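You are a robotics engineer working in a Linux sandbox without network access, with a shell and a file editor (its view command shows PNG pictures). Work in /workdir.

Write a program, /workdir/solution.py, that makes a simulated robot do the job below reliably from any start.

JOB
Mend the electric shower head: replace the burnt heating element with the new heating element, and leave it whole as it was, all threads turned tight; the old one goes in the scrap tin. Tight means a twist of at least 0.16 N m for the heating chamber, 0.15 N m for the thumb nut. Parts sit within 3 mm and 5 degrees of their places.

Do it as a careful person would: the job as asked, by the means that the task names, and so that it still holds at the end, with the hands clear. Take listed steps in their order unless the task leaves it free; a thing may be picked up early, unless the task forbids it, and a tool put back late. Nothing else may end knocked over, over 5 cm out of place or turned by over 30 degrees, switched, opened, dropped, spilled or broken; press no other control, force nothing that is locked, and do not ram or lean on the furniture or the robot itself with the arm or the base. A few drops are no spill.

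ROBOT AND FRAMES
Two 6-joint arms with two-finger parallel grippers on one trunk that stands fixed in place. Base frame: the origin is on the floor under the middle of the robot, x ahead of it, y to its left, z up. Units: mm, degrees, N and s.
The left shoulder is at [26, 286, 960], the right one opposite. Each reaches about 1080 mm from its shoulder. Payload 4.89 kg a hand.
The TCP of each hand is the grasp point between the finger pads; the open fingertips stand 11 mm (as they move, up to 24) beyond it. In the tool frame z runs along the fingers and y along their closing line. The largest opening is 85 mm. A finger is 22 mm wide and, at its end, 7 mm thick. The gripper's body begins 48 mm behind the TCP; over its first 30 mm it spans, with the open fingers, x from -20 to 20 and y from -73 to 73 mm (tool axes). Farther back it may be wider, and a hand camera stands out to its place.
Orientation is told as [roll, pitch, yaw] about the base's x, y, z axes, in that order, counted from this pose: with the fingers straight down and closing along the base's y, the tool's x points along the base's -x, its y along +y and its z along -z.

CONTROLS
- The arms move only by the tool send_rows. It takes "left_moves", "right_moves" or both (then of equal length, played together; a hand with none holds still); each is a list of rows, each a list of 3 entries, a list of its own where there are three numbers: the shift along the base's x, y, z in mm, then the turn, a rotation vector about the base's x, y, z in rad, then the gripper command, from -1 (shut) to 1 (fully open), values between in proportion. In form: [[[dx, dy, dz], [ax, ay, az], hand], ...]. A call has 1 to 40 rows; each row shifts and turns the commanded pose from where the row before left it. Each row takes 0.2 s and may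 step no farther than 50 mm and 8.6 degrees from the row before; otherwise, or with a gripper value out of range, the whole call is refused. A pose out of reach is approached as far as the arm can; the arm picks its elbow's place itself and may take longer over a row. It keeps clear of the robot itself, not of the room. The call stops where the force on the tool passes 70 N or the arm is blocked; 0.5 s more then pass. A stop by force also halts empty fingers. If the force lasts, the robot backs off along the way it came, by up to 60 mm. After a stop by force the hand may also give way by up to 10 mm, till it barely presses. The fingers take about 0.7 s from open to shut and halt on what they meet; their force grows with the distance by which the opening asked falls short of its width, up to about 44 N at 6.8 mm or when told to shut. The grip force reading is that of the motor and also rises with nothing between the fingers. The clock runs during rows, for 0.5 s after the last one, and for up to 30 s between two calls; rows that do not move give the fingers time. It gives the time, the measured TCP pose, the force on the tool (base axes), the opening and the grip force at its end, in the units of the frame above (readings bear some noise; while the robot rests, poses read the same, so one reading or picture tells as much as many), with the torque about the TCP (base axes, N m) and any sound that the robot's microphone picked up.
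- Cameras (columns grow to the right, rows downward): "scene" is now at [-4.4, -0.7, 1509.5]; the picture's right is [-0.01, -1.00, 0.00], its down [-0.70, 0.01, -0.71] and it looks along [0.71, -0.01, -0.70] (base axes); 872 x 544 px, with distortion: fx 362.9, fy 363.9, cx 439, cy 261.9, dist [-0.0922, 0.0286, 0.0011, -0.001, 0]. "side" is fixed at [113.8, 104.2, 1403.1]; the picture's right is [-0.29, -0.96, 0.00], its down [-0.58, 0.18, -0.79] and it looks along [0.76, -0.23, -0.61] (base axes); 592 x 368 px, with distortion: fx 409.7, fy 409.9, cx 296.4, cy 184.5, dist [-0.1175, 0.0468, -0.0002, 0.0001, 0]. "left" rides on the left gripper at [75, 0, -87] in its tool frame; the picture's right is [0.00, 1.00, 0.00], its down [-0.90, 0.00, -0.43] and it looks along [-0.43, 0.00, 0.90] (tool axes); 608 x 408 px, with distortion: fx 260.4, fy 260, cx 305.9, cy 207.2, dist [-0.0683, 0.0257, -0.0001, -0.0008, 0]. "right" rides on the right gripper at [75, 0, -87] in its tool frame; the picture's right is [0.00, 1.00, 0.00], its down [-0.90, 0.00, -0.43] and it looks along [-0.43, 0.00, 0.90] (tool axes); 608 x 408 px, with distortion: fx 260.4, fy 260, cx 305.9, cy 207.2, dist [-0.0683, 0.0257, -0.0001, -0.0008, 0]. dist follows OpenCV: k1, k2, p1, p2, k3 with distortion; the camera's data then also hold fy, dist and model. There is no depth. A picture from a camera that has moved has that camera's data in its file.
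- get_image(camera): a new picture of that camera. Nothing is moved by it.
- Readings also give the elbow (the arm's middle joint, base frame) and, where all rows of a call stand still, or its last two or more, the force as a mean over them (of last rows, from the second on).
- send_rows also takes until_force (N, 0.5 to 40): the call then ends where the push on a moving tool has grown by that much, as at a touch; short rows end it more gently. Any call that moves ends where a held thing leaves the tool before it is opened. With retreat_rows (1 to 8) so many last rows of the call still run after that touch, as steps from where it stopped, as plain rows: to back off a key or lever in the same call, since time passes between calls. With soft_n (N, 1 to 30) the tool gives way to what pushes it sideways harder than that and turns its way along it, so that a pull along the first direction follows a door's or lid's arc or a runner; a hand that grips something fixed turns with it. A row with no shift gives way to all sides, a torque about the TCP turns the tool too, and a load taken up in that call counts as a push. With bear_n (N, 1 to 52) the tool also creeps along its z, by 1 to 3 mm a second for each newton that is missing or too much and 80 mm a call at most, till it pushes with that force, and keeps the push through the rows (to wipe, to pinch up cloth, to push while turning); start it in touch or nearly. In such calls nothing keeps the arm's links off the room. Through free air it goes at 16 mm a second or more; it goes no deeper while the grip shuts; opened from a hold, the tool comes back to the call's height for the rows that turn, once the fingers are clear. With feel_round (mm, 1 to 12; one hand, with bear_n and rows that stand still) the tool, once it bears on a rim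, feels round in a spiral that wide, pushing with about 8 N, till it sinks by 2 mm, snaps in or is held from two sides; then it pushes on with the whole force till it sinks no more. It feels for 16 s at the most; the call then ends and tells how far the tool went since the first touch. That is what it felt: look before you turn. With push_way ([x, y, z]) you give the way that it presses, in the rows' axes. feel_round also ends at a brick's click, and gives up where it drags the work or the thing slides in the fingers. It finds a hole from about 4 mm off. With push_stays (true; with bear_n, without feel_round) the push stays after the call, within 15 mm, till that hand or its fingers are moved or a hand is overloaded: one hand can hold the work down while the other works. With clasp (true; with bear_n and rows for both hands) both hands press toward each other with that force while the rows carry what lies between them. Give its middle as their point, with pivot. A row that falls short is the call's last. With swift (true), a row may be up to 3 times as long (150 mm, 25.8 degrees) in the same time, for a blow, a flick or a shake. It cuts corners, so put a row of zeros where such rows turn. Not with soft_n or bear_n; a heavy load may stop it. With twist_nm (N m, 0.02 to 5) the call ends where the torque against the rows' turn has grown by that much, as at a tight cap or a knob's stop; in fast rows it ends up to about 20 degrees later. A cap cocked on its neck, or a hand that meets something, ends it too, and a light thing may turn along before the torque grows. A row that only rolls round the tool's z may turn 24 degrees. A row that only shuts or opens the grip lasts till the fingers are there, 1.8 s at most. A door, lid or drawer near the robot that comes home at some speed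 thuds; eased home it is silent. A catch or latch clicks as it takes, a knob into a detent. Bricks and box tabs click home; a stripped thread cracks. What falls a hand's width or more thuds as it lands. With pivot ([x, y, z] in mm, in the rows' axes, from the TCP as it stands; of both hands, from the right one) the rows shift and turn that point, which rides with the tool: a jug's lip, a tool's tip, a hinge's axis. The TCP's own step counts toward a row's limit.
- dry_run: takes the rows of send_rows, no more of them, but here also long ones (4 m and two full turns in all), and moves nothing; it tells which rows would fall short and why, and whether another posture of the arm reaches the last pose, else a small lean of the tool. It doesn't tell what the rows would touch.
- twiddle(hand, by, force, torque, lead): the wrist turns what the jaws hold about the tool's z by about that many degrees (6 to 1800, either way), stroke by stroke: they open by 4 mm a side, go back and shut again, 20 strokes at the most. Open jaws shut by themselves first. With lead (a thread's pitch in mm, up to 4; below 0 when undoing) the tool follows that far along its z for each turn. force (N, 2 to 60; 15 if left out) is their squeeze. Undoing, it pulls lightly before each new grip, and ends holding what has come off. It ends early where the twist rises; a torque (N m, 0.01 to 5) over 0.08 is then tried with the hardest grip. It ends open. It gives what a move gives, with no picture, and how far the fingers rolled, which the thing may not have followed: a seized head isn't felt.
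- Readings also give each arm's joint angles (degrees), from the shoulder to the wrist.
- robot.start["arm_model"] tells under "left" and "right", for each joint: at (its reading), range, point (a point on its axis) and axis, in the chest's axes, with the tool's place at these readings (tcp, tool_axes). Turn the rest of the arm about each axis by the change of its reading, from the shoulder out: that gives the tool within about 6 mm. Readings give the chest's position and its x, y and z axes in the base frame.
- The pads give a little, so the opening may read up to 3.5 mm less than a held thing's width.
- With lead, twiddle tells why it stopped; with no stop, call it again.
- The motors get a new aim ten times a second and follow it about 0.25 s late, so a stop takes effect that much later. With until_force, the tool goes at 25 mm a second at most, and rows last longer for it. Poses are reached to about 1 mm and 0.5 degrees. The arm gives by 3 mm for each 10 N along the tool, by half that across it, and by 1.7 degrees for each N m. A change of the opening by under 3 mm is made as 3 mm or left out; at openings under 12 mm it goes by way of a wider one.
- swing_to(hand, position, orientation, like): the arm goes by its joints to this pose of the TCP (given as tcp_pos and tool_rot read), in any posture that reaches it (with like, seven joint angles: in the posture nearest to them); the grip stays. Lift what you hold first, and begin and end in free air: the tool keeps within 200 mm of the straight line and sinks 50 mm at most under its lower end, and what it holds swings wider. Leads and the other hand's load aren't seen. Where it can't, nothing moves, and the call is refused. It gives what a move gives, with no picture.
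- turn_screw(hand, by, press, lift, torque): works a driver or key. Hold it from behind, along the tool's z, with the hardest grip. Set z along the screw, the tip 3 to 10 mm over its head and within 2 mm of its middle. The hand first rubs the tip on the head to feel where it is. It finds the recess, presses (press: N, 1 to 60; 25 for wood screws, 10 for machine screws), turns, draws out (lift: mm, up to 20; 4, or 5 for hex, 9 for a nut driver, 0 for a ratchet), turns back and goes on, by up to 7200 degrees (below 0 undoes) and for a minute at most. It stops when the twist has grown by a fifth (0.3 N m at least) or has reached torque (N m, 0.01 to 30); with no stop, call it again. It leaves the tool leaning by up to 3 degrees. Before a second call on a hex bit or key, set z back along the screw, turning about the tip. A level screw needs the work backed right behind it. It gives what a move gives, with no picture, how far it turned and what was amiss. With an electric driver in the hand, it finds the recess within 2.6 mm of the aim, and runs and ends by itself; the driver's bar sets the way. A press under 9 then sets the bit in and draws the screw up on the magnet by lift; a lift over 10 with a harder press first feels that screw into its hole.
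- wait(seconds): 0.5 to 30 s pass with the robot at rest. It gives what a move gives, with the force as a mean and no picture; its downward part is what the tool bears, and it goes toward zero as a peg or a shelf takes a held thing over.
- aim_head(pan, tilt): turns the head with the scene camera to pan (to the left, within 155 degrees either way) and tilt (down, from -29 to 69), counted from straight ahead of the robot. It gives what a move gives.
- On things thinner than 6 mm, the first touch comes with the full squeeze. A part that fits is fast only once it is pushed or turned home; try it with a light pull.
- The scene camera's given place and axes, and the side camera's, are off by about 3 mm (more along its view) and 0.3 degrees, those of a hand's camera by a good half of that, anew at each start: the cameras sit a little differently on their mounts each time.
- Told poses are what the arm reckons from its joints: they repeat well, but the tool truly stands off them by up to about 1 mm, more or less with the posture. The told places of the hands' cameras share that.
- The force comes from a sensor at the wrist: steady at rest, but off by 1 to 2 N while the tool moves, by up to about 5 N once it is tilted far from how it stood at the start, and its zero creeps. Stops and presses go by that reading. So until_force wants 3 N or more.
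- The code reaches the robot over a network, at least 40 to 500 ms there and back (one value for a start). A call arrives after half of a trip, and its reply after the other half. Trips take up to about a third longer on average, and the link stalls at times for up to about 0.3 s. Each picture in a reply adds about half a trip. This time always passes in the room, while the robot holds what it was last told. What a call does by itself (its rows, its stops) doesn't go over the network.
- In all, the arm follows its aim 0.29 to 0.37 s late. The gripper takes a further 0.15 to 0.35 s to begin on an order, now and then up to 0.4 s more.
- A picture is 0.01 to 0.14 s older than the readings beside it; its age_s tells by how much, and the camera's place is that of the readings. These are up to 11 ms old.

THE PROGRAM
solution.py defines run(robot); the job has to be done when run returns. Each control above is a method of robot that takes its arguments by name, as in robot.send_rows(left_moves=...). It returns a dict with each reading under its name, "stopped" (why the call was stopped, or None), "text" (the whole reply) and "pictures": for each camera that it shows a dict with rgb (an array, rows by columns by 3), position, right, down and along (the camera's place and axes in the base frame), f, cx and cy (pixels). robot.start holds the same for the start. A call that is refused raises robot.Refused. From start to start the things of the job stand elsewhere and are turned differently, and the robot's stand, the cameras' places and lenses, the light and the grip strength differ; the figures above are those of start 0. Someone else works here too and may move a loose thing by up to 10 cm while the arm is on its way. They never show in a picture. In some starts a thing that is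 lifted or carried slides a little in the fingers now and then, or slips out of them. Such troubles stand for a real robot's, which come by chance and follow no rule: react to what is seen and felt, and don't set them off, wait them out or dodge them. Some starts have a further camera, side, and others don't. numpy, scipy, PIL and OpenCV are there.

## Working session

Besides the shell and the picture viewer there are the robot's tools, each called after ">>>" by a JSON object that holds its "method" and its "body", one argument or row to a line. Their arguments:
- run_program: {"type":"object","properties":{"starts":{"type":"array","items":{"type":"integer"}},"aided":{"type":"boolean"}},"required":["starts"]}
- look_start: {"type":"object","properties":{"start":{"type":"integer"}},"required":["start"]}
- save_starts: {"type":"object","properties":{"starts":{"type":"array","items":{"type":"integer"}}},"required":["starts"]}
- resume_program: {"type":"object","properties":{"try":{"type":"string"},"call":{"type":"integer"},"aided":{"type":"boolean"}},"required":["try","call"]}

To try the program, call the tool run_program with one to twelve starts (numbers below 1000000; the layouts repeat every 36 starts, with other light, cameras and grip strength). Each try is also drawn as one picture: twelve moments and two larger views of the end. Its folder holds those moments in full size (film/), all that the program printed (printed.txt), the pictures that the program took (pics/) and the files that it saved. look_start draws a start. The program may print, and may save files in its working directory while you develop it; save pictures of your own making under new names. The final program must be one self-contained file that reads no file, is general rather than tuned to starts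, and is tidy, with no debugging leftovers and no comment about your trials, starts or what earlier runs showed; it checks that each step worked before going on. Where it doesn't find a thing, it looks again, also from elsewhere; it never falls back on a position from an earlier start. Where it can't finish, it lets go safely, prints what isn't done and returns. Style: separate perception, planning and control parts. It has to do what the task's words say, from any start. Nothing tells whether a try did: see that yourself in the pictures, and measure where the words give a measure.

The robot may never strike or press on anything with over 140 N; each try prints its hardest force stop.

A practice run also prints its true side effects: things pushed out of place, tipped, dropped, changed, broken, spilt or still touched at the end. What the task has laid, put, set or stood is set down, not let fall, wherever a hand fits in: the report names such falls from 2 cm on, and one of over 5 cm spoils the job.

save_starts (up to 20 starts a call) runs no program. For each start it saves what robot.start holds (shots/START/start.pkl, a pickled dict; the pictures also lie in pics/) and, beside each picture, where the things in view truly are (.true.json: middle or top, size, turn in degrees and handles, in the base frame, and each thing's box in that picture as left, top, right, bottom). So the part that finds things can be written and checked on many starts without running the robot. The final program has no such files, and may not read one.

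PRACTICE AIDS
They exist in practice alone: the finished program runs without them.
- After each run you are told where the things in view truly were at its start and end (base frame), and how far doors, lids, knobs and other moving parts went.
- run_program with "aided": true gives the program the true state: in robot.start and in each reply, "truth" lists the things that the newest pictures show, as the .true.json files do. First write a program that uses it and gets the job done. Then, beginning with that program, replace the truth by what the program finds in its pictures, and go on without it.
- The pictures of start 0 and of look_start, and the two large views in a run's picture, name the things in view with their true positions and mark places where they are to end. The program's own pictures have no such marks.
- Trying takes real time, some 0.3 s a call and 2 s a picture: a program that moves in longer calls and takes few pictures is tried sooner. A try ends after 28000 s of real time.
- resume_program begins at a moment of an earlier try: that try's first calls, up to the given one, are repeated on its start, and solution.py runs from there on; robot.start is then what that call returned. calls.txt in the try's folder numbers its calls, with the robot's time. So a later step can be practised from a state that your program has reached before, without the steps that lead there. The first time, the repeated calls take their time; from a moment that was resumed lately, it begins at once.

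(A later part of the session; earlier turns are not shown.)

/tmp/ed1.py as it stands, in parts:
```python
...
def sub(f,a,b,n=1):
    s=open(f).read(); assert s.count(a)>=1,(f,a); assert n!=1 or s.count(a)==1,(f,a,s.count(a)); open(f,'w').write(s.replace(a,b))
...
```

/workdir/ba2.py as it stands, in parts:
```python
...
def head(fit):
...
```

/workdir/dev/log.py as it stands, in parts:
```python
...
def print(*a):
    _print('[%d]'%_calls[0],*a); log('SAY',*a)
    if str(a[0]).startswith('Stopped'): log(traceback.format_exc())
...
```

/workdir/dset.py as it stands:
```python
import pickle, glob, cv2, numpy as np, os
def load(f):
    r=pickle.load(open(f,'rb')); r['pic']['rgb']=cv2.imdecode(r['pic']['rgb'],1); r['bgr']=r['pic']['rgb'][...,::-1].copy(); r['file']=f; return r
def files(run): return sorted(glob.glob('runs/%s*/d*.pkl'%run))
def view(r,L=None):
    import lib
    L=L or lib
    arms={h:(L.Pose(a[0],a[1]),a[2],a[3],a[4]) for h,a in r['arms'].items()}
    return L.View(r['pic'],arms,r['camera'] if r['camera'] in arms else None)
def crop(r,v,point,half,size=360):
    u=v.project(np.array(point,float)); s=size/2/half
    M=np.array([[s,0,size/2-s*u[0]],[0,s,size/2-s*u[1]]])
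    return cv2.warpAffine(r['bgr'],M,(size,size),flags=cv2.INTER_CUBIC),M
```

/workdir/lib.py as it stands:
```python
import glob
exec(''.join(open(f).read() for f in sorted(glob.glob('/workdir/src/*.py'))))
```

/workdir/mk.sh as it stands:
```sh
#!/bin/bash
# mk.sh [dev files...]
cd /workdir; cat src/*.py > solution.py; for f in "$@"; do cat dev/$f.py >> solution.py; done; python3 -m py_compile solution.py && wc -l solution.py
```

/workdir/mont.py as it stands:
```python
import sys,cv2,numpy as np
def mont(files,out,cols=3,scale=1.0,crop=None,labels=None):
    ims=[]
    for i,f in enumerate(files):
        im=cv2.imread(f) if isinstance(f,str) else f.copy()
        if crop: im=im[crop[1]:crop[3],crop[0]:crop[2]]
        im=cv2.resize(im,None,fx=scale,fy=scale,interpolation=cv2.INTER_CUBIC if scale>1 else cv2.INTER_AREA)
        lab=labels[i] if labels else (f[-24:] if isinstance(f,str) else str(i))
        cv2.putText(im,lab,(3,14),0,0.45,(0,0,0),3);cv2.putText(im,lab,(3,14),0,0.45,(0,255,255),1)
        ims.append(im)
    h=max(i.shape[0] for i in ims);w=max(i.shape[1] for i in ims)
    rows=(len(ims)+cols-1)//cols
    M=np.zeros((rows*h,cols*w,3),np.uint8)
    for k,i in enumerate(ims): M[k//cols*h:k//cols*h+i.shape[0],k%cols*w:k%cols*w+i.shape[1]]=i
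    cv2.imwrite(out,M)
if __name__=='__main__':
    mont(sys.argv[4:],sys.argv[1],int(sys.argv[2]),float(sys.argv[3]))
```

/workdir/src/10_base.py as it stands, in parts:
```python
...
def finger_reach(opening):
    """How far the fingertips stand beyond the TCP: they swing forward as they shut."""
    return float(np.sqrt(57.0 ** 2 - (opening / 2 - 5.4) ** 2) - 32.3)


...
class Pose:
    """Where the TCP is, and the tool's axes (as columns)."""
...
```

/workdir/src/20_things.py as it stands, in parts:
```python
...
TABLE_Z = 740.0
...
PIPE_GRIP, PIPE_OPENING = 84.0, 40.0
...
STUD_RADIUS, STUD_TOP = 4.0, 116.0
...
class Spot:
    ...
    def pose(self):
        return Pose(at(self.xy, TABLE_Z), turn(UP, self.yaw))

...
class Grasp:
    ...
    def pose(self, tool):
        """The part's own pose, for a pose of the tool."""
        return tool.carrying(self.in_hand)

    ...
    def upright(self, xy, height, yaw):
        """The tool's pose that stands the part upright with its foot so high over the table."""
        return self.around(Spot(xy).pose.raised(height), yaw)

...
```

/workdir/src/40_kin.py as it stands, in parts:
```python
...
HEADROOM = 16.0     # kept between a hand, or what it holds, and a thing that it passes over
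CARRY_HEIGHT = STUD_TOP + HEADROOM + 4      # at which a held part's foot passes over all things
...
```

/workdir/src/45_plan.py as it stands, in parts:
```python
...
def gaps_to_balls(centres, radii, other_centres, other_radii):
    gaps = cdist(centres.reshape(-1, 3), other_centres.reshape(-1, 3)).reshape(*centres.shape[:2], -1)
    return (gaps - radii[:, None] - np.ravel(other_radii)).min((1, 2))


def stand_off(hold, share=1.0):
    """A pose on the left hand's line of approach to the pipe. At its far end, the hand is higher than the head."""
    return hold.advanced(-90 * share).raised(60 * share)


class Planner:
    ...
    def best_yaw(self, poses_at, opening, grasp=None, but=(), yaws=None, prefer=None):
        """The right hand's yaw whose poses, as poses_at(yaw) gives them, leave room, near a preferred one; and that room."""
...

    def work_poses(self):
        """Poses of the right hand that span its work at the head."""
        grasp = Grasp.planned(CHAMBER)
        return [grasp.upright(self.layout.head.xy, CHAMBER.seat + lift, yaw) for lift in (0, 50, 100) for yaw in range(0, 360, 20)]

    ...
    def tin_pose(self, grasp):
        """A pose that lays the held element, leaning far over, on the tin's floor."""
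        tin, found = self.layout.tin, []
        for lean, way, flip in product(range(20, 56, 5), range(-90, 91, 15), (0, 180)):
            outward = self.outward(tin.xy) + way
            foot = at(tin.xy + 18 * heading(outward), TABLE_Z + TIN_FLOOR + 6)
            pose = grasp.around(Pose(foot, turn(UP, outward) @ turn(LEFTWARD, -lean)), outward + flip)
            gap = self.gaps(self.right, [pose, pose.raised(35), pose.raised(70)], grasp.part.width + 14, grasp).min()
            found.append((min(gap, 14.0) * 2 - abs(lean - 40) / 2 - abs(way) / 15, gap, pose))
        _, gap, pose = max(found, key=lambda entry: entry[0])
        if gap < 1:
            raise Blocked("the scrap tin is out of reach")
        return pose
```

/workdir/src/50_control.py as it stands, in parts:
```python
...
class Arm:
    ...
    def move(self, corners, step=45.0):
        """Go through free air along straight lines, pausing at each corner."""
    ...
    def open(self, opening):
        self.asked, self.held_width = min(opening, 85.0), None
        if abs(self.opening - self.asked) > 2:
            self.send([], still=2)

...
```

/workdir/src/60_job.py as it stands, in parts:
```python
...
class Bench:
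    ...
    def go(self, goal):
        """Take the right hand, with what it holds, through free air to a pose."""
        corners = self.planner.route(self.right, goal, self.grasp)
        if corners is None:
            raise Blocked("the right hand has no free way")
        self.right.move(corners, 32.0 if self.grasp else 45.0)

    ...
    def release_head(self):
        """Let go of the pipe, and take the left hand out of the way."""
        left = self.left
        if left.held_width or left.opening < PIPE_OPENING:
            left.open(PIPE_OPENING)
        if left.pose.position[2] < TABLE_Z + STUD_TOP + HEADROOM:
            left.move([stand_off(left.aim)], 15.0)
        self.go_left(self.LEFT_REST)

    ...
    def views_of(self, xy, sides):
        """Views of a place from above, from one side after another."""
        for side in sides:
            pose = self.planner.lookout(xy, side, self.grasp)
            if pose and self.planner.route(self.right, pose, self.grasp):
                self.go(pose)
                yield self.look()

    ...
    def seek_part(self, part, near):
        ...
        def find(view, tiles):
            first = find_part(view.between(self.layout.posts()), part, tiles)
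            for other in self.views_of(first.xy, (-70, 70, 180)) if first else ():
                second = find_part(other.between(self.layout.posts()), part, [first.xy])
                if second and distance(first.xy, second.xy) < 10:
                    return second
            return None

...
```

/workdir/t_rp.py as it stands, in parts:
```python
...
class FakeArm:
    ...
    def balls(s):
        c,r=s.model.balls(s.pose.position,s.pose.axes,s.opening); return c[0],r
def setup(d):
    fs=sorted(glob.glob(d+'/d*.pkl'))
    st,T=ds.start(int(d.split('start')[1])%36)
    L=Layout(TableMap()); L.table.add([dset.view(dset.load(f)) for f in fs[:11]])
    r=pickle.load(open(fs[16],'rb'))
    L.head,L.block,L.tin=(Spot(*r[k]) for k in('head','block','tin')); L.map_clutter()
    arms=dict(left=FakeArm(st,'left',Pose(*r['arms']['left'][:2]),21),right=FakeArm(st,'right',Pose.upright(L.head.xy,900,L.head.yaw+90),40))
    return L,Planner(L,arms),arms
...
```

```bash
cd /workdir; cat src/35_find.py src/38_table.py; cat dev/log.py; cat dev/fake.py; cat dev/fake_plan.txt; cat sm.sh ctx.sh
```

```text
TILE = 60.0         # side of the squares in which the table is searched
LIKE = 0.48         # least share of a shape's edges that a picture of the thing bears out


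def normals_of(ends):
    """Unit normals of strokes that are given by the pixels of their ends."""
    normals = (ends[:, 1] - ends[:, 0])[:, ::-1] * (1, -1)
    return normals / np.maximum(np.linalg.norm(normals, axis=1, keepdims=True), 1e-9)


def edge_scores(view, shape, pose, shifts=np.zeros((1, 3)), most=1000, in_sight=0.35):
    """For each shift of a pose, the share of the shape's edges that a view bears out."""
    strokes = pose.point(shape.strokes(view, pose))
    strokes = strokes[::1 + len(strokes) // most]
    x, y = normals_of(view.project(strokes)).T
    pixels = view.project(strokes.mean(1) + shifts[:, None])
    clear = view.read(view.map("clear"), pixels)
    agreement = np.sum(view.read(view.map("slant"), pixels) * np.stack([x * x - y * y, 2 * x * y], 1), -1)
    return (clear * agreement).sum(1) / np.maximum(clear.sum(1), max(in_sight * len(strokes), 18))


def fit_edges(views, shape, place, guess, spread, reaches=(2.5, 1.5)):
    """The values, near a guess, for which the shape's edges lie best on those seen; place(values, view) is its pose."""
    values = guess = np.array(guess, float)
    for reach in reaches:
        seen = []
        for view in views:
            pose = place(values, view)
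            strokes = shape.strokes(view, pose)
            ends = view.project(pose.point(strokes))
            normals = normals_of(ends)
            offsets, plain = view.edges_near(ends.mean(1), normals, reach)
            seen.append((view, strokes.mean(1), ends.mean(1) + normals * offsets[:, None], normals * plain[:, None]))

        def misfit(trial):
            misses = [np.sum((view.project(place(trial, view).point(points)) - pixels) * normals, 1)
                      for view, points, pixels, normals in seen]
            misses = np.concatenate(misses) / 0.4
            return np.concatenate([misses / (1 + misses ** 2) ** 0.4, (trial - guess) / spread])

        values = least_squares(misfit, values, x_scale=spread, xtol=1e-6, ftol=1e-5).x
    return values


def fit_spot(view, shape, spot, spread=(4.0, 4.0, 4.0)):
    values = fit_edges([view], shape, lambda values, _: Spot(values[:2], values[2]).pose, [*spot.xy, spot.yaw], spread)
    return Spot(values[:2], values[2])


def level(places):
    return np.insert(np.reshape(places, (-1, 2)), 2, 0, axis=1)


def match(view, shape, guess, in_sight=0.35):
    """The shape's best fit to a view within a few pixels of a guess, however it is turned, as (score, spot)."""
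    pixel = view.pixel_size(guess.point(0, 0, 30))
    shifts = level(grid((0, 0), 6 + 2 * pixel, 6 + 2 * pixel, 1.3 * pixel))
    turns = np.arange(-shape.period / 2, shape.period / 2, 2.5 * pixel + 1) if shape.period else [0.0]
    scores = np.array([edge_scores(view, shape, Spot(guess.xy, guess.yaw + by).pose, shifts, 300, in_sight) for by in turns])
    best_turn, best_shift = np.unravel_index(np.argmax(scores), scores.shape)
    spot = fit_spot(view, shape, Spot(guess.xy + shifts[best_shift, :2], guess.yaw + turns[best_turn]))
    return edge_scores(view, shape, spot.pose, in_sight=in_sight)[0], spot


def red_patch_scores(view, places):
    """For each place, how far a view shows a red patch of the tin's size there."""
    def share(*rings):
        points = np.concatenate([ring(radius, TABLE_Z + z, 12) for radius, z in rings])
        return view.read(view.map("red"), view.project(level(places)[:, None] + points)).mean(1)

    return share((20, TIN_RIM), (40, TIN_RIM), (54, TIN_RIM)) - share((85, 10))


def likely_places(view, shape, tiles, count=4):
    """The places in some square tiles of the table, none close to another, where a view is most like a shape."""
    sought = SPARE if shape is BLOCK else shape
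    yaws = range(0, 180, 15) if sought.period else [0]
    places, scores, found = [np.zeros((0, 2))], [np.zeros(0)], []
    for middle in tiles:
        if view.in_picture(at(middle, TABLE_Z), TILE):
            step = 4.0 if shape is TIN else 1.6 * view.pixel_size(at(middle, TABLE_Z + 30))
            shifts = level(grid((0, 0), TILE / 2, TILE / 2, step))
            places.append(middle + shifts[:, :2])
            scores.append(red_patch_scores(view, places[-1]) if shape is TIN else
                          np.max([edge_scores(view, sought, Spot(middle, yaw).pose, shifts, 90, 0.6) for yaw in yaws], 0))
    places, scores = np.concatenate(places), np.concatenate(scores)
    while len(found) < count and scores.max(initial=0) > 0.1:
        found.append(places[np.argmax(scores)])
        scores[np.linalg.norm(places - found[-1], axis=1) < 15] = 0
    return found


def find_near(view, shape, guess):
    """Where a thing is, if that is within a few mm of a guess, else None."""
    score, spot = match(view, shape, guess)
    return spot if score > LIKE else None


def find_within(views, shape, tiles, others=()):
    """Where a thing is in some tiles of the table, but not at other things' places; None if it is not seen."""
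    found = []
    for view in views:
        matches = [match(view, shape, Spot(xy), 0.6) for xy in likely_places(view, shape, tiles)
                   if all(distance(xy, other) > 25 for other in others)]
        found += [(score, spot, view) for score, spot in matches if score > LIKE - 0.04]

    def support(spot):
        return sum(max([score - 0.35 for score, each, seen_in in found if seen_in is view and distance(each.xy, spot.xy) < 50],
                       default=0) for view in views)

    def worth(entry):
        score, spot, view = entry
        return support(spot) + score - 0.05 * view.pixel_size(spot.point(0, 0, 0))

    return max(found, key=worth)[1] if found else None


def stands_out(view, shape, pose):
    """By how much there is more bare wood round a shape than within it."""
    outline = view.project(pose.point(shape.strokes(view, pose).mean(1)))
    middle, hull = outline.mean(0), cv2.convexHull(outline.astype(np.float32))[:, 0]
    inner, outer = (middle + scale * (pixels - middle) for scale, pixels in ((0.6, outline), (1.4, hull)))
    clear = view.read(view.map("clear"), outer)
    return clear @ view.read(view.map("wood"), outer) / (clear.sum() + 1) - view.read(view.map("wood"), inner).mean()


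def find_part(view, part, tiles):
    """Where a part stands or lies in some tiles of the table; None if it is not plainly seen."""
    found = []
    for lying in [False] * part.stands + [True] * (part in LYING_SHAPES):
        shape = part_shape(part, lying)
        for score, spot in (match(view, shape, Spot(xy), 0.6) for xy in likely_places(view, shape, tiles)):
            if score > LIKE and stands_out(view, shape, spot.pose) > 0.5:
                found.append((score, replace(spot, lying=lying)))
    return max(found, key=lambda pair: pair[0])[1] if found else None


def with_pipe(fitted):
    return Shape((PIPE,) + head_shape(fitted).pieces)


def find_pipe(view, head, fitted):
    """The head's place with the way its pipe points, or None if the pipe is not seen."""
    shape = Shape((PIPE,), screens=head_shape(fitted).pieces[:1])
    yaws = np.arange(-180.0, 180.0, 1.5)
    scores = [edge_scores(view, shape, Spot(head.xy, yaw).pose, in_sight=0.6)[0] for yaw in yaws]
    return fit_spot(view, with_pipe(fitted), Spot(head.xy, yaws[np.argmax(scores)])) if max(scores) > LIKE else None


def find_head(view, tiles, fitted):
    """Where the head is in some tiles of the table, if it is seen there with its pipe."""
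    spot = find_within([view], head_shape(fitted), tiles)
    return spot and find_pipe(view, spot, fitted)


def calibrate(views, head, fitted):
    """From views of the head from all round: its place, and the error of the hand camera's mount."""
    def place(values, view):
        view.correct(values[3:])
        return Spot(values[:2], values[2]).pose

    values = fit_edges(views, with_pipe(fitted), place, [*head.xy, head.yaw] + [0.0] * 6,
                       np.array([5, 5, 5, 1.6, 1.6, 2.5, 0.003, 0.003, 0.003]), reaches=(4.0, 2.5, 1.5, 1.5))
    return Spot(values[:2], values[2]), values[3:]


def find_held(view, grasp):
    """How a part sits in the fingers now, given how it sat before, or None if it is not seen there."""
    view, shape = view.close_up(), SHAPES[grasp.part]
    slides = np.insert(grid((0, 0), 7.0, 12.0, 0.5).reshape(-1, 2), 1, 0, axis=1)
    scores = edge_scores(view, shape, grasp.pose(view.tool), slides @ view.tool.axes.T)
    if scores.max() < 0.7 * LIKE:
        return None
    slide = slides[np.argmax(scores - 0.008 * np.abs(slides).sum(1))]
    # A slide across the fingers looks much like one along them, so a very small one is not told apart.
    spread = np.array([0.2 if abs(slide[2] - 1.5 * slide[0]) < 2 else 3.0, 0.15, 3.0])
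    foot = fit_edges([view], shape, lambda foot, _: replace(grasp, foot=foot).pose(view.tool), grasp.foot + slide, spread)
    return replace(grasp, foot=foot)


def find_seated(view, head, part):
    """How far over its seat in the head a part is, or None if it is not seen there."""
    shape, rises = SEATED_SHAPES[part], np.arange(-3.0, 14.1, 0.5)
    pose = head.pose.raised(part.seat)
    scores = edge_scores(view, shape, pose, rises[:, None] * UP)
    values = fit_edges([view], shape, lambda shift, _: pose.shifted(shift), UP * rises[np.argmax(scores)], np.array([0.2, 0.2, 2.0]))
    return float(values[2]) if edge_scores(view, shape, pose.shifted(values))[0] > 0.75 * LIKE else None


def lies_in_tin(view, tin):
    """Whether something that is not red covers as much of the tin's floor as a heating element does."""
    cells = grid((0, 0), TIN_LENGTH / 2 - 6, TIN_WIDTH / 2 - 6, 1.0)
    low, high = (view.project(tin.pose.point(np.insert(cells, 2, z, axis=2))) for z in (15.0, TIN_RIM))
    behind_wall = cv2.convexHull(high.reshape(-1, 2).astype(np.float32))
    inside = np.zeros(view.rgb.shape[:2], np.float32)
    cv2.fillConvexPoly(inside, np.round(behind_wall).astype(np.int32), 1.0)
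    covered = view.read(inside * view.map("clear") * (1 - view.map("red")), low) > 0.6
    return bool(ndimage.binary_opening(covered, iterations=3).sum() > OLD.width * OLD.height / 2)


def depth_behind_front(cells):
    """How far each cell of a patch lies behind the longest of its sides that face the robot."""
    hull = cv2.approxPolyDP(cv2.convexHull(cells.astype(np.float32)), 20.0, True)[:, 0]
    sides = np.roll(hull, -1, 0) - hull
    inward = sides[:, ::-1] * (-1, 1) / np.linalg.norm(sides, axis=1, keepdims=True)
    front = np.argmax(np.linalg.norm(sides, axis=1) * (np.sum(inward * hull, 1) > 0))
    return np.maximum((cells - hull[front]) @ inward[front], 0)


class TableMap:
    """Where the table is bare, and where something tall stands on it."""
    STEP = 5.0
    CELLS = grid((725, -175), 525, 975, STEP)

    def __init__(self):
        self.wood = np.zeros(self.CELLS.shape[:2])
        self.floor = np.zeros(self.CELLS.shape[:2])
        self.bare = self.top = self.room = None
        self.clutter = np.zeros((0, 4))

    def add(self, views):
        """Take in what some views show. The table's top is the hull of the largest stretch of wood."""
        for view in views:
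            pixels = view.project(np.dstack([self.CELLS, np.full(self.wood.shape, TABLE_Z)]))
            seen = view.read(view.map("clear"), pixels)
            self.wood += view.read(view.map("wood"), pixels) * seen
            self.floor += view.read(view.map("floor"), pixels) * seen
        bare = ndimage.uniform_filter(((self.wood > 0.6) & (self.wood > self.floor)).astype(float), 3) > 0.5
        labels, count = ndimage.label(ndimage.binary_opening(bare, iterations=3))
        if not count:
            raise Failure("the table is not in sight")
        self.bare = labels == 1 + np.argmax(np.bincount(labels.ravel())[1:])
        top = np.zeros(self.bare.shape, np.uint8)
        cv2.fillConvexPoly(top, cv2.convexHull(np.argwhere(self.bare)[:, ::-1].astype(np.int32)), 1)
        self.top = top > 0

    def sort_out(self, known):
        """Note as clutter (x, y, radius, top) what covers the table, but for known (xy, radius) things."""
        covered = self.top & ~self.bare
        for xy, radius in known:
            covered &= np.linalg.norm(self.CELLS - xy, axis=2) > radius
        covered = ndimage.binary_opening(covered, iterations=2)
        self.room = ndimage.distance_transform_edt(self.top & ~covered) * self.STEP
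        labels, count = ndimage.label(covered)
        posts = [np.zeros((0, 4))]
        for label in range(1, count + 1):
            patch = labels == label
            cells = self.CELLS[::3, ::3][patch[::3, ::3]]
            heights = np.full(len(cells), CLUTTER_HEIGHT)
            if patch.sum() * self.STEP ** 2 > LEAFLET_AREA:
                heights = np.minimum(heights + LEAFLET_SLOPE * depth_behind_front(cells), LEAFLET_HEIGHT)
            posts.append(np.column_stack([cells, np.full(len(cells), 12.0), TABLE_Z + heights]))
        self.clutter = np.concatenate(posts)

    def room_at(self, places):
        """Distance from each place to the table's edge or to clutter."""
        index = (np.reshape(places, (-1, 2)) - self.CELLS[0, 0]) / self.STEP
        return ndimage.map_coordinates(self.room, index.T, order=1)

    def tiles(self, side=TILE):
        """The middles of square tiles that cover the table, but for its very edge."""
        every = slice(None, None, int(side / self.STEP))
        return self.CELLS[every, every][ndimage.binary_erosion(self.top, iterations=6)[every, every]]


# ---------------- dev: logging and data set ----------------
import pickle, sys, traceback, time
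_n=[0]
_out=open('log.txt','w',buffering=1); _print=print
def log(*a): _print(*a,file=_out)
def print(*a):
    _print('[%d]'%_calls[0],*a); log('SAY',*a)
    if str(a[0]).startswith('Stopped'): log(traceback.format_exc())
_init=Bench.__init__; _job=[]
def _keep(self,robot): _job.append(self); _init(self,robot)
Bench.__init__=_keep
def _where():
    f=sys._getframe(2); names=[]; part=''
    while f:
        s=f.f_locals.get('self')
        if type(s).__name__=='Repair' and f.f_code.co_name not in('run','go','<lambda>','persist','bring','look','pose_over','views_of'):
            names.append(f.f_code.co_name)
        p=f.f_locals.get('part')
        if isinstance(p,Part): part=p.name.split()[-1 if 'element' not in p.name else 0]+':'
        f=f.f_back
    return part+'/'.join(names[::-1])
_call=Rig.call; _last_truth={}; _calls=[0]
def _logged(self,control,**a):
    r=_call(self,control,**a); _calls[0]+=1
    h='left' if 'left_moves' in a else 'right'
    if control=='send_rows':
        rows=a[h+'_moves']; d=np.sum([x[0] for x in rows],0); w=np.degrees(np.sum([x[1] for x in rows],0))
        o=' '.join('%s=%s'%(k[:4],v) for k,v in a.items() if 'moves' not in k)
        st=r['stopped'] or ''
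        st='TOUCH' if 'changed by as much' in st else 'TWIST' if 'torque grew' in st else st and 'STOP '+st[:230]
        s='%3d %.0f %s %s n%d %s %s g%.0f %s > p%s y%.0f F%s T%.2f w%.1f %s %s'%(_calls[0],r['time'],_where(),h[0].upper(),len(rows),'d%s'%d.round(1).tolist() if np.abs(d).max()>.05 else '','w%s'%w.round().astype(int).tolist() if np.abs(w).max()>.5 else '',(rows[-1][2]+1)*42.5,o,r[h+'_tcp_pos'],r[h+'_tool_rot'][2],r[h+'_wrist_force'],r[h+'_ft_torque'][2],r[h+'_gripper_width'],'HEARD '+str(r['heard']) if r.get('heard') else '',st)
        log(' '.join(s.replace(', ',',').split()))
        odd=[k for k in r if not k.startswith(('time','left_','right_','chest','head','text','stopped','pictures','truth','heard','right joints','left joints'))]
        if odd: log('      ODD',{k:r[k] for k in odd})
    return r
Rig.call=_logged
_view=Rig.view; _truth={}
def _saved(self,camera,picture):
    v=_view(self,camera,picture); truth=self.readings.get('truth') or []
    v.truth={t['name']:t for t in truth}; _n[0]+=1; _truth.update(v.truth)
    job=_job[-1]
    L=job.layout; where=_where()
    rec=dict(camera=camera,where=where,pic={**picture,'rgb':cv2.imencode('.png',picture['rgb'])[1]},truth=v.truth,mount=self.mount,
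        arms={h:(a.pose.position,a.pose.axes,a.opening,*a.balls()) for h,a in self.arms.items()},
        fitted=[p.name for p in L.fitted],laid={p.name:s.xy for p,s in L.laid.items()},held=job.grasp and job.grasp.part.name,foot=job.grasp and job.grasp.foot,
        head=L.head and (L.head.xy,L.head.yaw),block=L.block and (L.block.xy,L.block.yaw),tin=L.tin and (L.tin.xy,L.tin.yaw),hold=bool(job.left.held_width))
    pickle.dump(rec,open('d%03d.pkl'%_n[0],'wb'))
    line=''
    for name,t in v.truth.items():
        c=np.array(t.get('centre',t.get('top')),float); old=_last_truth.get(name)
        if job.grasp and name==job.grasp.part.name:
            p=self.arms['right'].pose; line+=' | HELD foot %s tilt %s spin %s'%(((c-p.position)@p.axes+[0,0,job.grasp.part.height/2]).round(1).tolist(),t.get('tilt'),round(wrap(t.get('yaw',0)-p.yaw)))
        elif old is not None and (np.abs(old[0]-c)[:2 if 'tin' in name else 3].max()>1.5 or abs((old[1] or 0)-(t.get('tilt') or 0))>2):
            line+=' | NOW %s %s tilt %s yaw %s'%(name,c.tolist(),t.get('tilt'),t.get('yaw'))
        _last_truth[name]=(c,t.get('tilt'))
    log(('%3d PIC d%03d %s %s%s'%(_calls[0],_n[0],camera,where,line)).replace(', ',','))
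    return v
Rig.view=_saved
def _fmt(x):
    if isinstance(x,Spot):
        best=min(_truth.values(),key=lambda t:distance(t.get('centre',t.get('top')),x.xy),default=None)
        return 'Spot(%.1f,%.1f,%.1f%s)'%(*x.xy,x.yaw,' lying'*x.lying)+(' true %s %s %s'%(best['name'],best.get('centre',best.get('top'))[:2],best.get('yaw')) if best else '')
    if isinstance(x,Grasp): return 'foot%s'%x.foot.round(1).tolist()
    if isinstance(x,tuple): return ' '.join(_fmt(y) for y in x)
    if isinstance(x,np.ndarray): return str(x.round(4).tolist())
    return '%.1f'%x if isinstance(x,float) else str(x)
_depth=[0]
def _spy(name):
    f=globals()[name]
    def g(*a,**k):
        t=time.process_time(); _depth[0]+=1
        try: r=f(*a,**k)
        finally: _depth[0]-=1
        if not _depth[0]: log(('    = %s %s (%.1fs)'%(name,_fmt(r),time.process_time()-t)).replace(', ',','))
        return r
    globals()[name]=g
for _name in ('find_near','find_part','find_within','find_head','calibrate','find_held','find_seated','lies_in_tin'): _spy(_name)

# ---------------- dev: troubles made on purpose ----------------
import os
_start=int(os.getcwd().rsplit('start',1)[-1]) if 'start' in os.getcwd() else 0
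_FAKE=eval(open('/workdir/dev/fake_plan.txt').read()).get(_start,())
log('FAKE',_start,_FAKE)
_release=Bench.release_head; _done=set()
def _push(self):
    if 'head' in _FAKE and 'head' not in _done and self.left.held_width and OLD in self.layout.in_tin:
        _done.add('head'); d=_FAKE['head']; way=heading(self.planner.outward(self.layout.head.xy)+d[1])*d[0]
        self.left.follow(self.left.model.glide(self.left.aim,self.left.aim.shifted(at(way,0)),5.0))
    _release(self)
Bench.release_head=_push
_lay=Repair.lay_aside
def _lay2(self,part):
    _lay(self,part); key='far '+part.name
    if key in _FAKE and key not in _done:
        _done.add(key); L=self.layout; spot=L.laid[part]; g=Grasp.planned(part,25.0); self.release_head()
        posts=L.obstacles(but=(part,)); sh=self.right.model.shoulder
        c=[xy for xy in grid(spot.xy,260,260,8).reshape(-1,2) if _FAKE[key]<distance(xy,sh)<_FAKE[key]+25 and (np.linalg.norm(posts[:,:2]-xy,axis=1)-posts[:,2]).min()>part.radius+25 and L.table.room_at(xy)[0]>part.radius+20]
        self.right.open(part.width+24)
        for xy in sorted(c,key=lambda xy:distance(xy,spot.xy))[:200:5]:
            y0,g0=self.planner.best_yaw(lambda yaw:[g.upright(spot.xy,h,yaw) for h in(0,50,136)],part.width+24,but=(part,))
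            y1,g1=self.planner.best_yaw(lambda yaw:[g.upright(xy,h,yaw) for h in(0,50,136)],part.width+24,but=(part,))
            if min(g0,g1)>8: break
        else: return log('no far place')
        self.go(g.upright(spot.xy,95,y0)); self.close_on(g,spot.pose); L.take(part); self.rise(16+part.hang,6.0)
        self.go(self.grasp.upright(xy,20,y1)); self.right.feel(self.grasp.upright(xy,-9,y1),3.5,2.5); self.let_go(part.height+10); L.laid[part]=spot
        log('FAKE moved',part.name,spot.xy,xy)
Repair.lay_aside=_lay2
if 'short' in _FAKE:
    _in=Planner.in_reach
    Planner.in_reach=lambda self,xy,h:_in(self,xy+_FAKE['short']*heading(self.outward(xy)),h)
_go=Bench.go
def _go2(self,goal):
    w=_where(); key=self.grasp and 'slip '+self.grasp.part.name
    if key in _FAKE and key not in _done and _FAKE[key][0] in w and distance(goal.position,self.right.aim.position)>40:
        _done.add(key); right=self.right; poses=[]; here=right.aim
        for c in self.planner.route(right,goal,self.grasp): poses+=right.model.glide(here,c,32.0); here=c
        far=[distance(p.position,right.aim.position)/distance(goal.position,right.aim.position) for p in poses]
        k=next(i for i,f in enumerate(far) if f>=_FAKE[key][1])
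        if k: right.follow(poses[:k])
        right.held_width=None; right.asked=self.grasp.part.width+10; right.follow(poses[k:k+3]); right.grip(0)
        right.held_width=None
        raise Setback('FAKE slip')
    _go(self,goal)
Bench.go=_go2
def _toppling(name):
    f=getattr(Repair,name)
    def g(self,part):
        key='topple '+part.name
        if key in _FAKE and key not in _done and _FAKE[key][0]==name:
            _done.add(key); right=self.right; self.release_head(); real=self.grasp
            self.grasp=Grasp.planned(FACE); spot=self.planner.resting_place(self.grasp); self.grasp=real; self.planner.tried_places.pop()
            tilt=45 if part is CHAMBER else 25
            for way in _FAKE[key][1]+np.array([0,30,-30,60,-60,90,-90,120,-120,180]):
                way=way+self.planner.outward(spot.xy); rot=turn(UP,way)@turn(LEFTWARD,tilt)
                foot=at(spot.xy-25*heading(way),TABLE_Z+(20 if part is CHAMBER else 6))
                ok=[p for p in (real.around(Pose(foot,rot),way+f) for f in (0,180)) if self.planner.gaps(right,[p,p.advanced(-70)],part.width+30).min()>5 and self.planner.route(right,p,real)]
                if ok: break
            self.go(ok[0]); right.open(85); self.grasp=None; right.move([right.aim.advanced(-70)])
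            raise Setback('FAKE topple')
        f(self,part)
    setattr(Repair,name,g)
for _name in ('lay_aside','put_on','scrap','plug_in'): _toppling(_name)
{20:{'head':(70,0),'far thumb nut':925}, 7:{'far seal ring':950,'far sieve disc':925}, 18:{'far spray face':950}, 0:{'far heating chamber':940},
 4:{'topple heating chamber':('lay_aside',0)}, 1:{'topple heating chamber':('put_on',180)}, 2:{'topple heating chamber':('lay_aside',90),'topple burnt heating element':('scrap',-90)},
 5:{'topple burnt heating element':('scrap',180),'topple new heating element':('plug_in',0)}, 9:{'topple new heating element':('plug_in',90)},
 3:{'topple new heating element':('plug_in',180),'slip heating chamber':('put_on',.3)}, 6:{'slip burnt heating element':('scrap',.5),'slip heating chamber':('lay_aside',.8)},
 10:{'slip sieve disc':('lay_aside',.6),'slip seal ring':('lay_aside',.6),'slip thumb nut':('put_on',.3),'slip spray face':('put_on',.3)}}
#!/bin/bash
# sm.sh RUN: one summary per try
cd /workdir; for r in runs/$1_start*; do echo "== ${r#runs/} $(tail -1 $r/calls.txt|cut -d' ' -f1,2) seated: $(grep '= find_seated' $r/log.txt | awk '{print $3}' | tr '\n' ' ')tin: $(grep '= lies_in' $r/log.txt | awk '{print substr($3,1,1)}' | tr -d '\n') None: $(grep -o '= find_[a-z]* None' $r/log.txt | cut -c8-11 | tr '\n' ',') wind $(grep -c wind_in $r/log.txt) pecks $(grep 'lower_into_place R' $r/log.txt | grep -c 'unti=4') $(grep 'tighten R' $r/log.txt | awk '{for(i=1;i<=NF;i++) if($i ~ /^T-?[0-9]/) t=$i; split($3,a,":"); last[a[1]]=t; n[a[1]]++} END{for(k in last) printf "%s %s n%d; ",k,last[k],n[k]}') $(grep -o 'HEARD.*' $r/log.txt | cut -c7-30 | tr -d ' '| tr '\n' ',') $(grep -c SAY $r/log.txt)say $(grep -c STOP $r/log.txt)stop"; done
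#!/bin/bash
# ctx.sh RUN from to [width]
awk -v a=$2 -v b=$3 '/^ *[0-9]+ /{n=$1} n>=a && n<=b' /workdir/runs/$1/log.txt | grep -v -E '^(Traceback|  File|    [a-z~^]|During|Setback|Failure|Blocked|$)' | sed -E 's/ F\[[^]]*\] T[-0-9.]+//; s/ (true .*) \([0-9.]+s\)/ \1/' | cut -c1-${4:-200}
```

```bash
cd /workdir; cat /tmp/ed1.py; cat t_rp.py; grep -n -E 'SAY|STOP' runs/023_start4/log.txt | cut -c1-420 | head -20; grep -n -E 'SAY|STOP' runs/023_start1/log.txt | cut -c1-420 | head
```

```text
import re
def sub(f,a,b,n=1):
    s=open(f).read(); assert s.count(a)>=1,(f,a); assert n!=1 or s.count(a)==1,(f,a,s.count(a)); open(f,'w').write(s.replace(a,b))
def between(f,a,b,new):
    s=open(f).read(); i=s.index(a); j=s.index(b,i); open(f,'w').write(s[:i]+new+s[j:])
import dset,glob,sys,pickle,ds,time
from lib import *
from mont import mont
class FakeArm:
    def __init__(s,st,h,pose,opening): s.model=Kinematics(st,h); s.pose=s.aim=pose; s.opening=opening
    def balls(s):
        c,r=s.model.balls(s.pose.position,s.pose.axes,s.opening); return c[0],r
def setup(d):
    fs=sorted(glob.glob(d+'/d*.pkl'))
    st,T=ds.start(int(d.split('start')[1])%36)
    L=Layout(TableMap()); L.table.add([dset.view(dset.load(f)) for f in fs[:11]])
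    r=pickle.load(open(fs[16],'rb'))
    L.head,L.block,L.tin=(Spot(*r[k]) for k in('head','block','tin')); L.map_clutter()
    arms=dict(left=FakeArm(st,'left',Pose(*r['arms']['left'][:2]),21),right=FakeArm(st,'right',Pose.upright(L.head.xy,900,L.head.yaw+90),40))
    return L,Planner(L,arms),arms
def picture(L,P,arms):
    M=L.table; im=np.dstack([M.bare*70+M.top*40,M.top*50+(M.room>0)*40,M.top*40]).astype(np.uint8); k=2.5
    im=cv2.resize(im,None,fx=k,fy=k,interpolation=cv2.INTER_NEAREST)
    px=lambda xy:(int((xy[1]+1150)/5*k),int((xy[0]-200)/5*k))
    for c,r in zip(*arms['left'].balls()):
        if c[2]-r<1000: cv2.circle(im,px(c),int(r/5*k),(200,120,60),1)
    for x,y,r,t in L.obstacles(): cv2.circle(im,px((x,y)),max(int(r/5*k),1),(0,200,255) if t<900 else (0,0,255),1)
    for R in(805,905): cv2.circle(im,px(P.right.model.shoulder),int(R/5*k),(255,255,255),1)
    c=px(L.head.xy); im=cv2.copyMakeBorder(im,300,300,300,300,0)[c[1]+120:c[1]+480,c[0]+120:c[0]+480]
    return np.ascontiguousarray(im[::-1,::-1])
if __name__=='__main__':
    ims=[];lab=[]
    for d in sorted(glob.glob('runs/%s_start*'%sys.argv[1])):
        if len(glob.glob(d+'/d*.pkl'))<20: continue
        L,P,arms=setup(d); t=time.time()
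        for p in (NUT,SEAL,FACE,SIEVE,CHAMBER):
            L.take(p); L.laid[p]=P.resting_place(Grasp.centred(p))
        print(d[9:],[int(distance(s.xy,P.right.model.shoulder)) for s in L.laid.values()],[int(distance(s.xy,L.head.xy)) for s in L.laid.values()],'%.1fs'%(time.time()-t),flush=True)
        ims.append(picture(L,P,arms)); lab.append(d[14:])
    mont(ims,'v/m1.png',4,1,None,lab)
196:SAY Setback: FAKE topple.
265:SAY Setback: the left hand was stopped on its way.
269:SAY Setback: the left hand was stopped on its way.
272:SAY Setback: the left hand was stopped on its way.
275:SAY Setback: the left hand was stopped on its way.
278:SAY Setback: the left hand was stopped on its way.
281:SAY Setback: the left hand was stopped on its way.
282:SAY Stopped: the left hand was stopped on its way. Not done: plug in the new heating element, put back the heating chamber, put back the sieve disc, put back the spray face, put back the seal ring, put back the thumb nut.
265:SAY Setback: the left hand was stopped on its way.
269:SAY Setback: the left hand was stopped on its way.
272:SAY Setback: the left hand was stopped on its way.
275:SAY Setback: the left hand was stopped on its way.
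278:SAY Setback: the left hand was stopped on its way.
281:SAY Setback: the left hand was stopped on its way.
282:SAY Stopped: the left hand was stopped on its way. Not done: put back the heating chamber, put back the sieve disc, put back the spray face, put back the seal ring, put back the thumb nut.
```

```bash
cd /workdir; sed -n 255,275p runs/023_start4/log.txt | cut -c1-520; echo; sed -n 255,272p runs/023_start1/log.txt | cut -c1-520
```

```text
    = find_near Spot(1046.0,-320.5,-44.9) true scrap tin [1047.0,-321.0] -44.0 (0.3s)
216 487 burnt:g/scrap/let_go R n2 g41 > p[1028.9,-329.5,793.7] y-159 F[-0.9,0.1,0.9] T-0.07 w41.1
217 488 burnt:g/scrap/let_go/rise R n5 d[0.0,0.0,82.0] g41 > p[1029.1,-329.6,875.1] y-159 F[-0.9,-0.2,0.3] T-0.06 w41.1
218 PIC d037 right burnt:g/scrap/see_in_tin | NOW burnt heating element [1045.0,-325.0,757.0] tilt 90 yaw 108.0
    = find_near Spot(1045.5,-319.6,-45.0) true scrap tin [1047.0,-321.0] -44.0 (0.2s)
    = lies_in_tin True (0.0s)
219 490 new:pick_up R n2 g49 > p[1029.2,-329.6,875.2] y-159 F[-0.7,-0.1,0.6] T-0.07 w49.2
220 492 new:pick_up/over_part/hover/_push/release_head L n2 g40 > p[724.2,-213.9,776.0] y-33 F[-1.0,-0.2,0.3] T0.01 w40.0
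221 494 new:pick_up/over_part/hover/_push/release_head L n10 d[-69.7,-14.5,115.0] g40 > p[669.1,-225.8,866.5] y-33 F[-0.7,-0.1,-0.8] T-0.01 w40.0
      ODD {'left hand out of reach, approached as far as the arm can': 'row 9 (row 9: the arm would meet the other arm; short by 14.0 mm and 0.0 degrees)'}
SAY Setback: the left hand was stopped on its way.
222 496 get_clear/rise R n2 d[0.0,0.0,26.3] g49 > p[1029.0,-329.5,901.2] y-159 F[-0.8,0.3,0.4] T-0.10 w49.2
223 497 get_clear/_push/release_head L n10 d[-69.8,-14.7,114.9] g40 > p[662.6,-226.8,876.6] y-33 F[-0.9,-0.4,-0.7] T0.02 w40.0
      ODD {'left hand out of reach, approached as far as the arm can': 'row 2 (row 2: the arm would meet the other arm; short by 14.0 mm and 0.0 degrees)'}
SAY Setback: the left hand was stopped on its way.
224 499 get_clear/_push/release_head/go_left L n16 d[-212.6,646.8,203.4] w[-19,50,17] g40 > p[662.7,-226.8,876.5] y-33 F[-1.0,-0.3,-0.7] T0.02 w40.0
      ODD {'left hand out of reach, approached as far as the arm can': 'row 1 (row 1: the arm would meet the other arm; short by 44.0 mm and 3.0 degrees)'}
SAY Setback: the left hand was stopped on its way.
225 502 get_clear/_push/release_head/go_left L n16 d[-212.7,646.8,203.5] w[-19,50,17] g40 > p[662.6,-226.8,876.5] y-33 F[-0.8,-0.5,-0.7] T0.04 w40.0
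      ODD {'left hand out of reach, approached as far as the arm can': 'row 1 (row 1: the arm would meet the other arm; short by 44.0 mm and 3.0 degrees)'}
SAY Setback: the left hand was stopped on its way.

212 434 chamber:pick_up R n2 g72 > p[667.8,-87.1,847.8] y87 F[0.0,0.5,-0.4] T-0.01 w71.8
213 437 chamber:pick_up/over_part/hover/_go2 R n6 d[132.1,71.8,48.0] g72 > p[799.4,-15.1,895.8] y87 F[0.1,-0.1,0.2] T-0.01 w71.8
214 PIC d038 right chamber:pick_up/over_part/hover
    = find_near Spot(800.5,-15.2,-200.6) true heating chamber [801.0,-14.0] -77.0 (0.0s)
215 441 chamber:pick_up/close_on R n19 d[0.2,-0.4,-90.3] g72 unti=8.0 > p[799.9,-15.6,804.4] y87 F[0.0,0.0,0.5] T0.02 w71.8
216 444 chamber:pick_up/close_on R n2 g0 > p[800.0,-15.6,804.8] y87 F[-0.1,0.1,0.5] T0.02 w47.7
217 445 chamber:pick_up R n3 d[0.0,0.0,16.0] g0 > p[799.8,-15.8,820.8] y87 F[0.5,0.0,-0.4] T-0.01 w47.7
218 447 chamber:g/_push/release_head L n2 g40 > p[575.9,-99.3,776.4] y8 F[1.5,1.3,0.5] T-0.13 w40.3
219 449 chamber:g/_push/release_head L n10 d[-66.3,-9.1,120.2] g40 > p[527.1,-105.2,864.9] y8 F[1.4,1.4,-0.2] T-0.15 w40.3
      ODD {'left hand out of reach, approached as far as the arm can': 'row 8 (row 8: the arm would meet the other arm; short by 9.0 mm and 0.0 degrees)'}
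SAY Setback: the left hand was stopped on its way.
220 451 get_clear/rise R n5 d[0.0,0.0,66.4] g0 > p[799.9,-15.5,887.1] y87 F[-0.1,0.2,-0.8] T-0.02 w47.7
221 452 get_clear/_push/release_head L n10 d[-66.3,-9.2,120.2] g40 > p[517.2,-107.1,882.9] y8 F[1.7,1.1,1.8] T-0.12 w40.3
      ODD {'left hand out of reach, approached as far as the arm can': 'row 2 (row 2: the arm would meet the other arm; short by 7.0 mm and 0.0 degrees)'}
SAY Setback: the left hand was stopped on its way.
222 454 get_clear/_push/release_head/go_left L n13 d[-67.2,527.1,197.1] w[-4,48,-7] g40 > p[517.3,-107.1,883.0] y8 F[1.5,0.9,1.8] T-0.12 w40.3
      ODD {'left hand out of reach, approached as far as the arm can': 'row 1 (row 1: the arm would meet the other arm; short by 44.0 mm and 4.0 degrees)'}
SAY Setback: the left hand was stopped on its way.
```

```bash
cd /workdir; ./mk.sh; cat lib.py | head -20; cat > t_rel.py <<'E'
from t_rp import *
for d,n,rp in (('runs/023_start4',37,None),('runs/023_start1',38,(799.8,-15.8,820.8))):
    L,P,arms=setup(d); r=pickle.load(open(d+'/d%03d.pkl'%n,'rb'))
    left=arms['left']; right=arms['right']
    left.pose=left.aim=Pose(*r['arms']['left'][:2]); right.pose=right.aim=Pose(*r['arms']['right'][:2]); right.opening=49
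    if rp: right.pose=right.aim=Pose(np.array(rp),right.pose.axes)
    way=[stand_off(left.aim,s) for s in np.linspace(0,1,11)]
    c,rad=left.model.balls([p.position for p in way],[p.axes for p in way],40)
    print(d,gaps_to_balls(c,rad,*right.balls()).round(0))
    for yaw in (L.head.yaw+90,L.head.yaw-90):
        right.pose=Pose.upright(L.head.xy,TABLE_Z+160,yaw)
        print('   over head',gaps_to_balls(c,rad,*right.balls()).round(0))
E
python3 t_rel.py
```

```text
1945 solution.py
import glob
exec(''.join(open(f).read() for f in sorted(glob.glob('/workdir/src/*.py'))))
runs/023_start4 [108.  96.  83.  70.  57.  45.  32.  20.   8.  -4. -15.]
   over head [83. 82. 83. 84. 81. 80. 80. 83. 83. 82. 82.]
   over head [83. 82. 83. 84. 81. 80. 80. 83. 83. 82. 82.]
runs/023_start1 [104.  92.  79.  67.  55.  43.  31.  19.   8.  -3. -14.]
   over head [76. 75. 75. 78. 81. 86. 85. 87. 90. 88. 87.]
   over head [76. 75. 75. 78. 81. 86. 85. 87. 90. 88. 87.]
```

```bash
cd /workdir; cp -r src v/src_v6; cat > /tmp/e1.py <<'E'
import sys; sys.path.insert(0,'/tmp')
from ed1 import *
J='/workdir/src/60_job.py'; P='/workdir/src/45_plan.py'
sub(J,'''        """Let go of the pipe, and take the left hand out of the way."""
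        left = self.left
        if left.held_width or left.opening < PIPE_OPENING:
            left.open(PIPE_OPENING)
        if left.pose.position[2] < TABLE_Z + STUD_TOP + HEADROOM:
            left.move([stand_off(left.aim)], 15.0)
''','''        """Let go of the pipe, and take the left hand away. Its way is free while the right hand is over the head."""
        left = self.left
        if left.held_width or left.opening < PIPE_OPENING:
            left.open(PIPE_OPENING)
        if left.pose.position[2] < TABLE_Z + STUD_TOP + HEADROOM:
            with suppress(Blocked):
                self.go(self.planner.waiting_pose(self.grasp))
            left.move([stand_off(left.aim)], 15.0)
''')
sub(P,'''    def work_poses(self):''','''    def waiting_pose(self, grasp):
        """A pose of the right hand over the head."""
        xy, z = self.layout.head.xy, TABLE_Z + CARRY_HEIGHT + (grasp.foot[2] if grasp else finger_reach(0))
        yaw, _ = self.best_yaw(lambda yaw: [Pose.upright(xy, z, yaw)], self.right.opening, grasp)
        return Pose.upright(xy, z, yaw)

    def work_poses(self):''')
sub(P,"- abs(lean - 40) / 2 - abs(way) / 15, gap, pose))","- abs(lean - 40) / 2 - abs(way) / 15 - flip / 90, gap, pose))")
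sub(J,"self.views_of(first.xy, (-70, 70, 180))","self.views_of(first.xy, (-70, 70, 180, -30, 30))")
E
python3 /tmp/e1.py; ./mk.sh; grep -n -E 'SAY|STOP' runs/023_start3/log.txt | cut -c1-220 | head; grep -n 'find_part\|PIC' runs/023_start3/log.txt | tail -42 | cut -c1-200
```

```text
1953 solution.py
240:SAY Setback: FAKE topple.
336:SAY Setback: FAKE slip.
447:SAY Stopped: the heating chamber is nowhere to be seen. Not done: put back the heating chamber, put back the sieve disc, put back the spray face, put back the seal ring, put back the thumb nut.
376:314 PIC d054 right chamber:locate/seek_part/seek/find
377:    = find_part None (1.1s)
380:317 PIC d055 right chamber:locate/seek_part/seek
381:    = find_part None (3.4s)
383:319 PIC d056 right chamber:locate/seek_part/seek
384:    = find_part None (3.2s)
386:321 PIC d057 right chamber:locate/seek_part/seek
387:    = find_part None (3.0s)
390:324 PIC d058 right chamber:locate/seek_part/seek
391:    = find_part None (3.5s)
393:326 PIC d059 right chamber:locate/seek_part/seek
394:    = find_part Spot(738.7,-494.4,92.7 lying) true heating chamber [738.0,-472.0] 4.0 (3.3s)
396:328 PIC d060 right chamber:locate/seek_part/seek/find
397:    = find_part None (1.0s)
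399:330 PIC d061 right chamber:locate/seek_part/seek/find
400:    = find_part None (1.0s)
403:333 PIC d062 right chamber:locate/seek_part/seek
404:    = find_part Spot(543.4,-809.1,85.5 lying) true scrap tin [590.0,-760.0] -94.0 (3.0s)
406:335 PIC d063 right chamber:locate/seek_part/seek/find
407:    = find_part None (1.0s)
409:337 PIC d064 right chamber:locate/seek_part/seek/find
410:    = find_part None (1.1s)
413:340 PIC d065 right chamber:locate/seek_part/seek/find
414:    = find_part None (1.1s)
417:343 PIC d066 right chamber:locate/seek_part/seek
418:    = find_part Spot(711.2,-32.4,-27.8 lying) true woven napkin [778.0,23.0] None (4.0s)
420:345 PIC d067 right chamber:locate/seek_part/seek/find
421:    = find_part None (1.1s)
423:347 PIC d068 right chamber:locate/seek_part/seek/find
424:    = find_part None (1.1s)
427:350 PIC d069 right chamber:locate/seek_part/seek/find
428:    = find_part None (1.2s)
431:353 PIC d070 right chamber:locate/seek_part/seek
432:    = find_part None (3.2s)
435:356 PIC d071 right chamber:locate/seek_part/seek
436:    = find_part None (2.7s)
438:358 PIC d072 right chamber:locate/seek_part/seek
439:    = find_part None (2.9s)
441:360 PIC d073 right chamber:locate/seek_part/seek
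442:    = find_part None (2.4s)
445:363 PIC d074 right chamber:locate/seek_part/seek
446:    = find_part None (2.8s)
```

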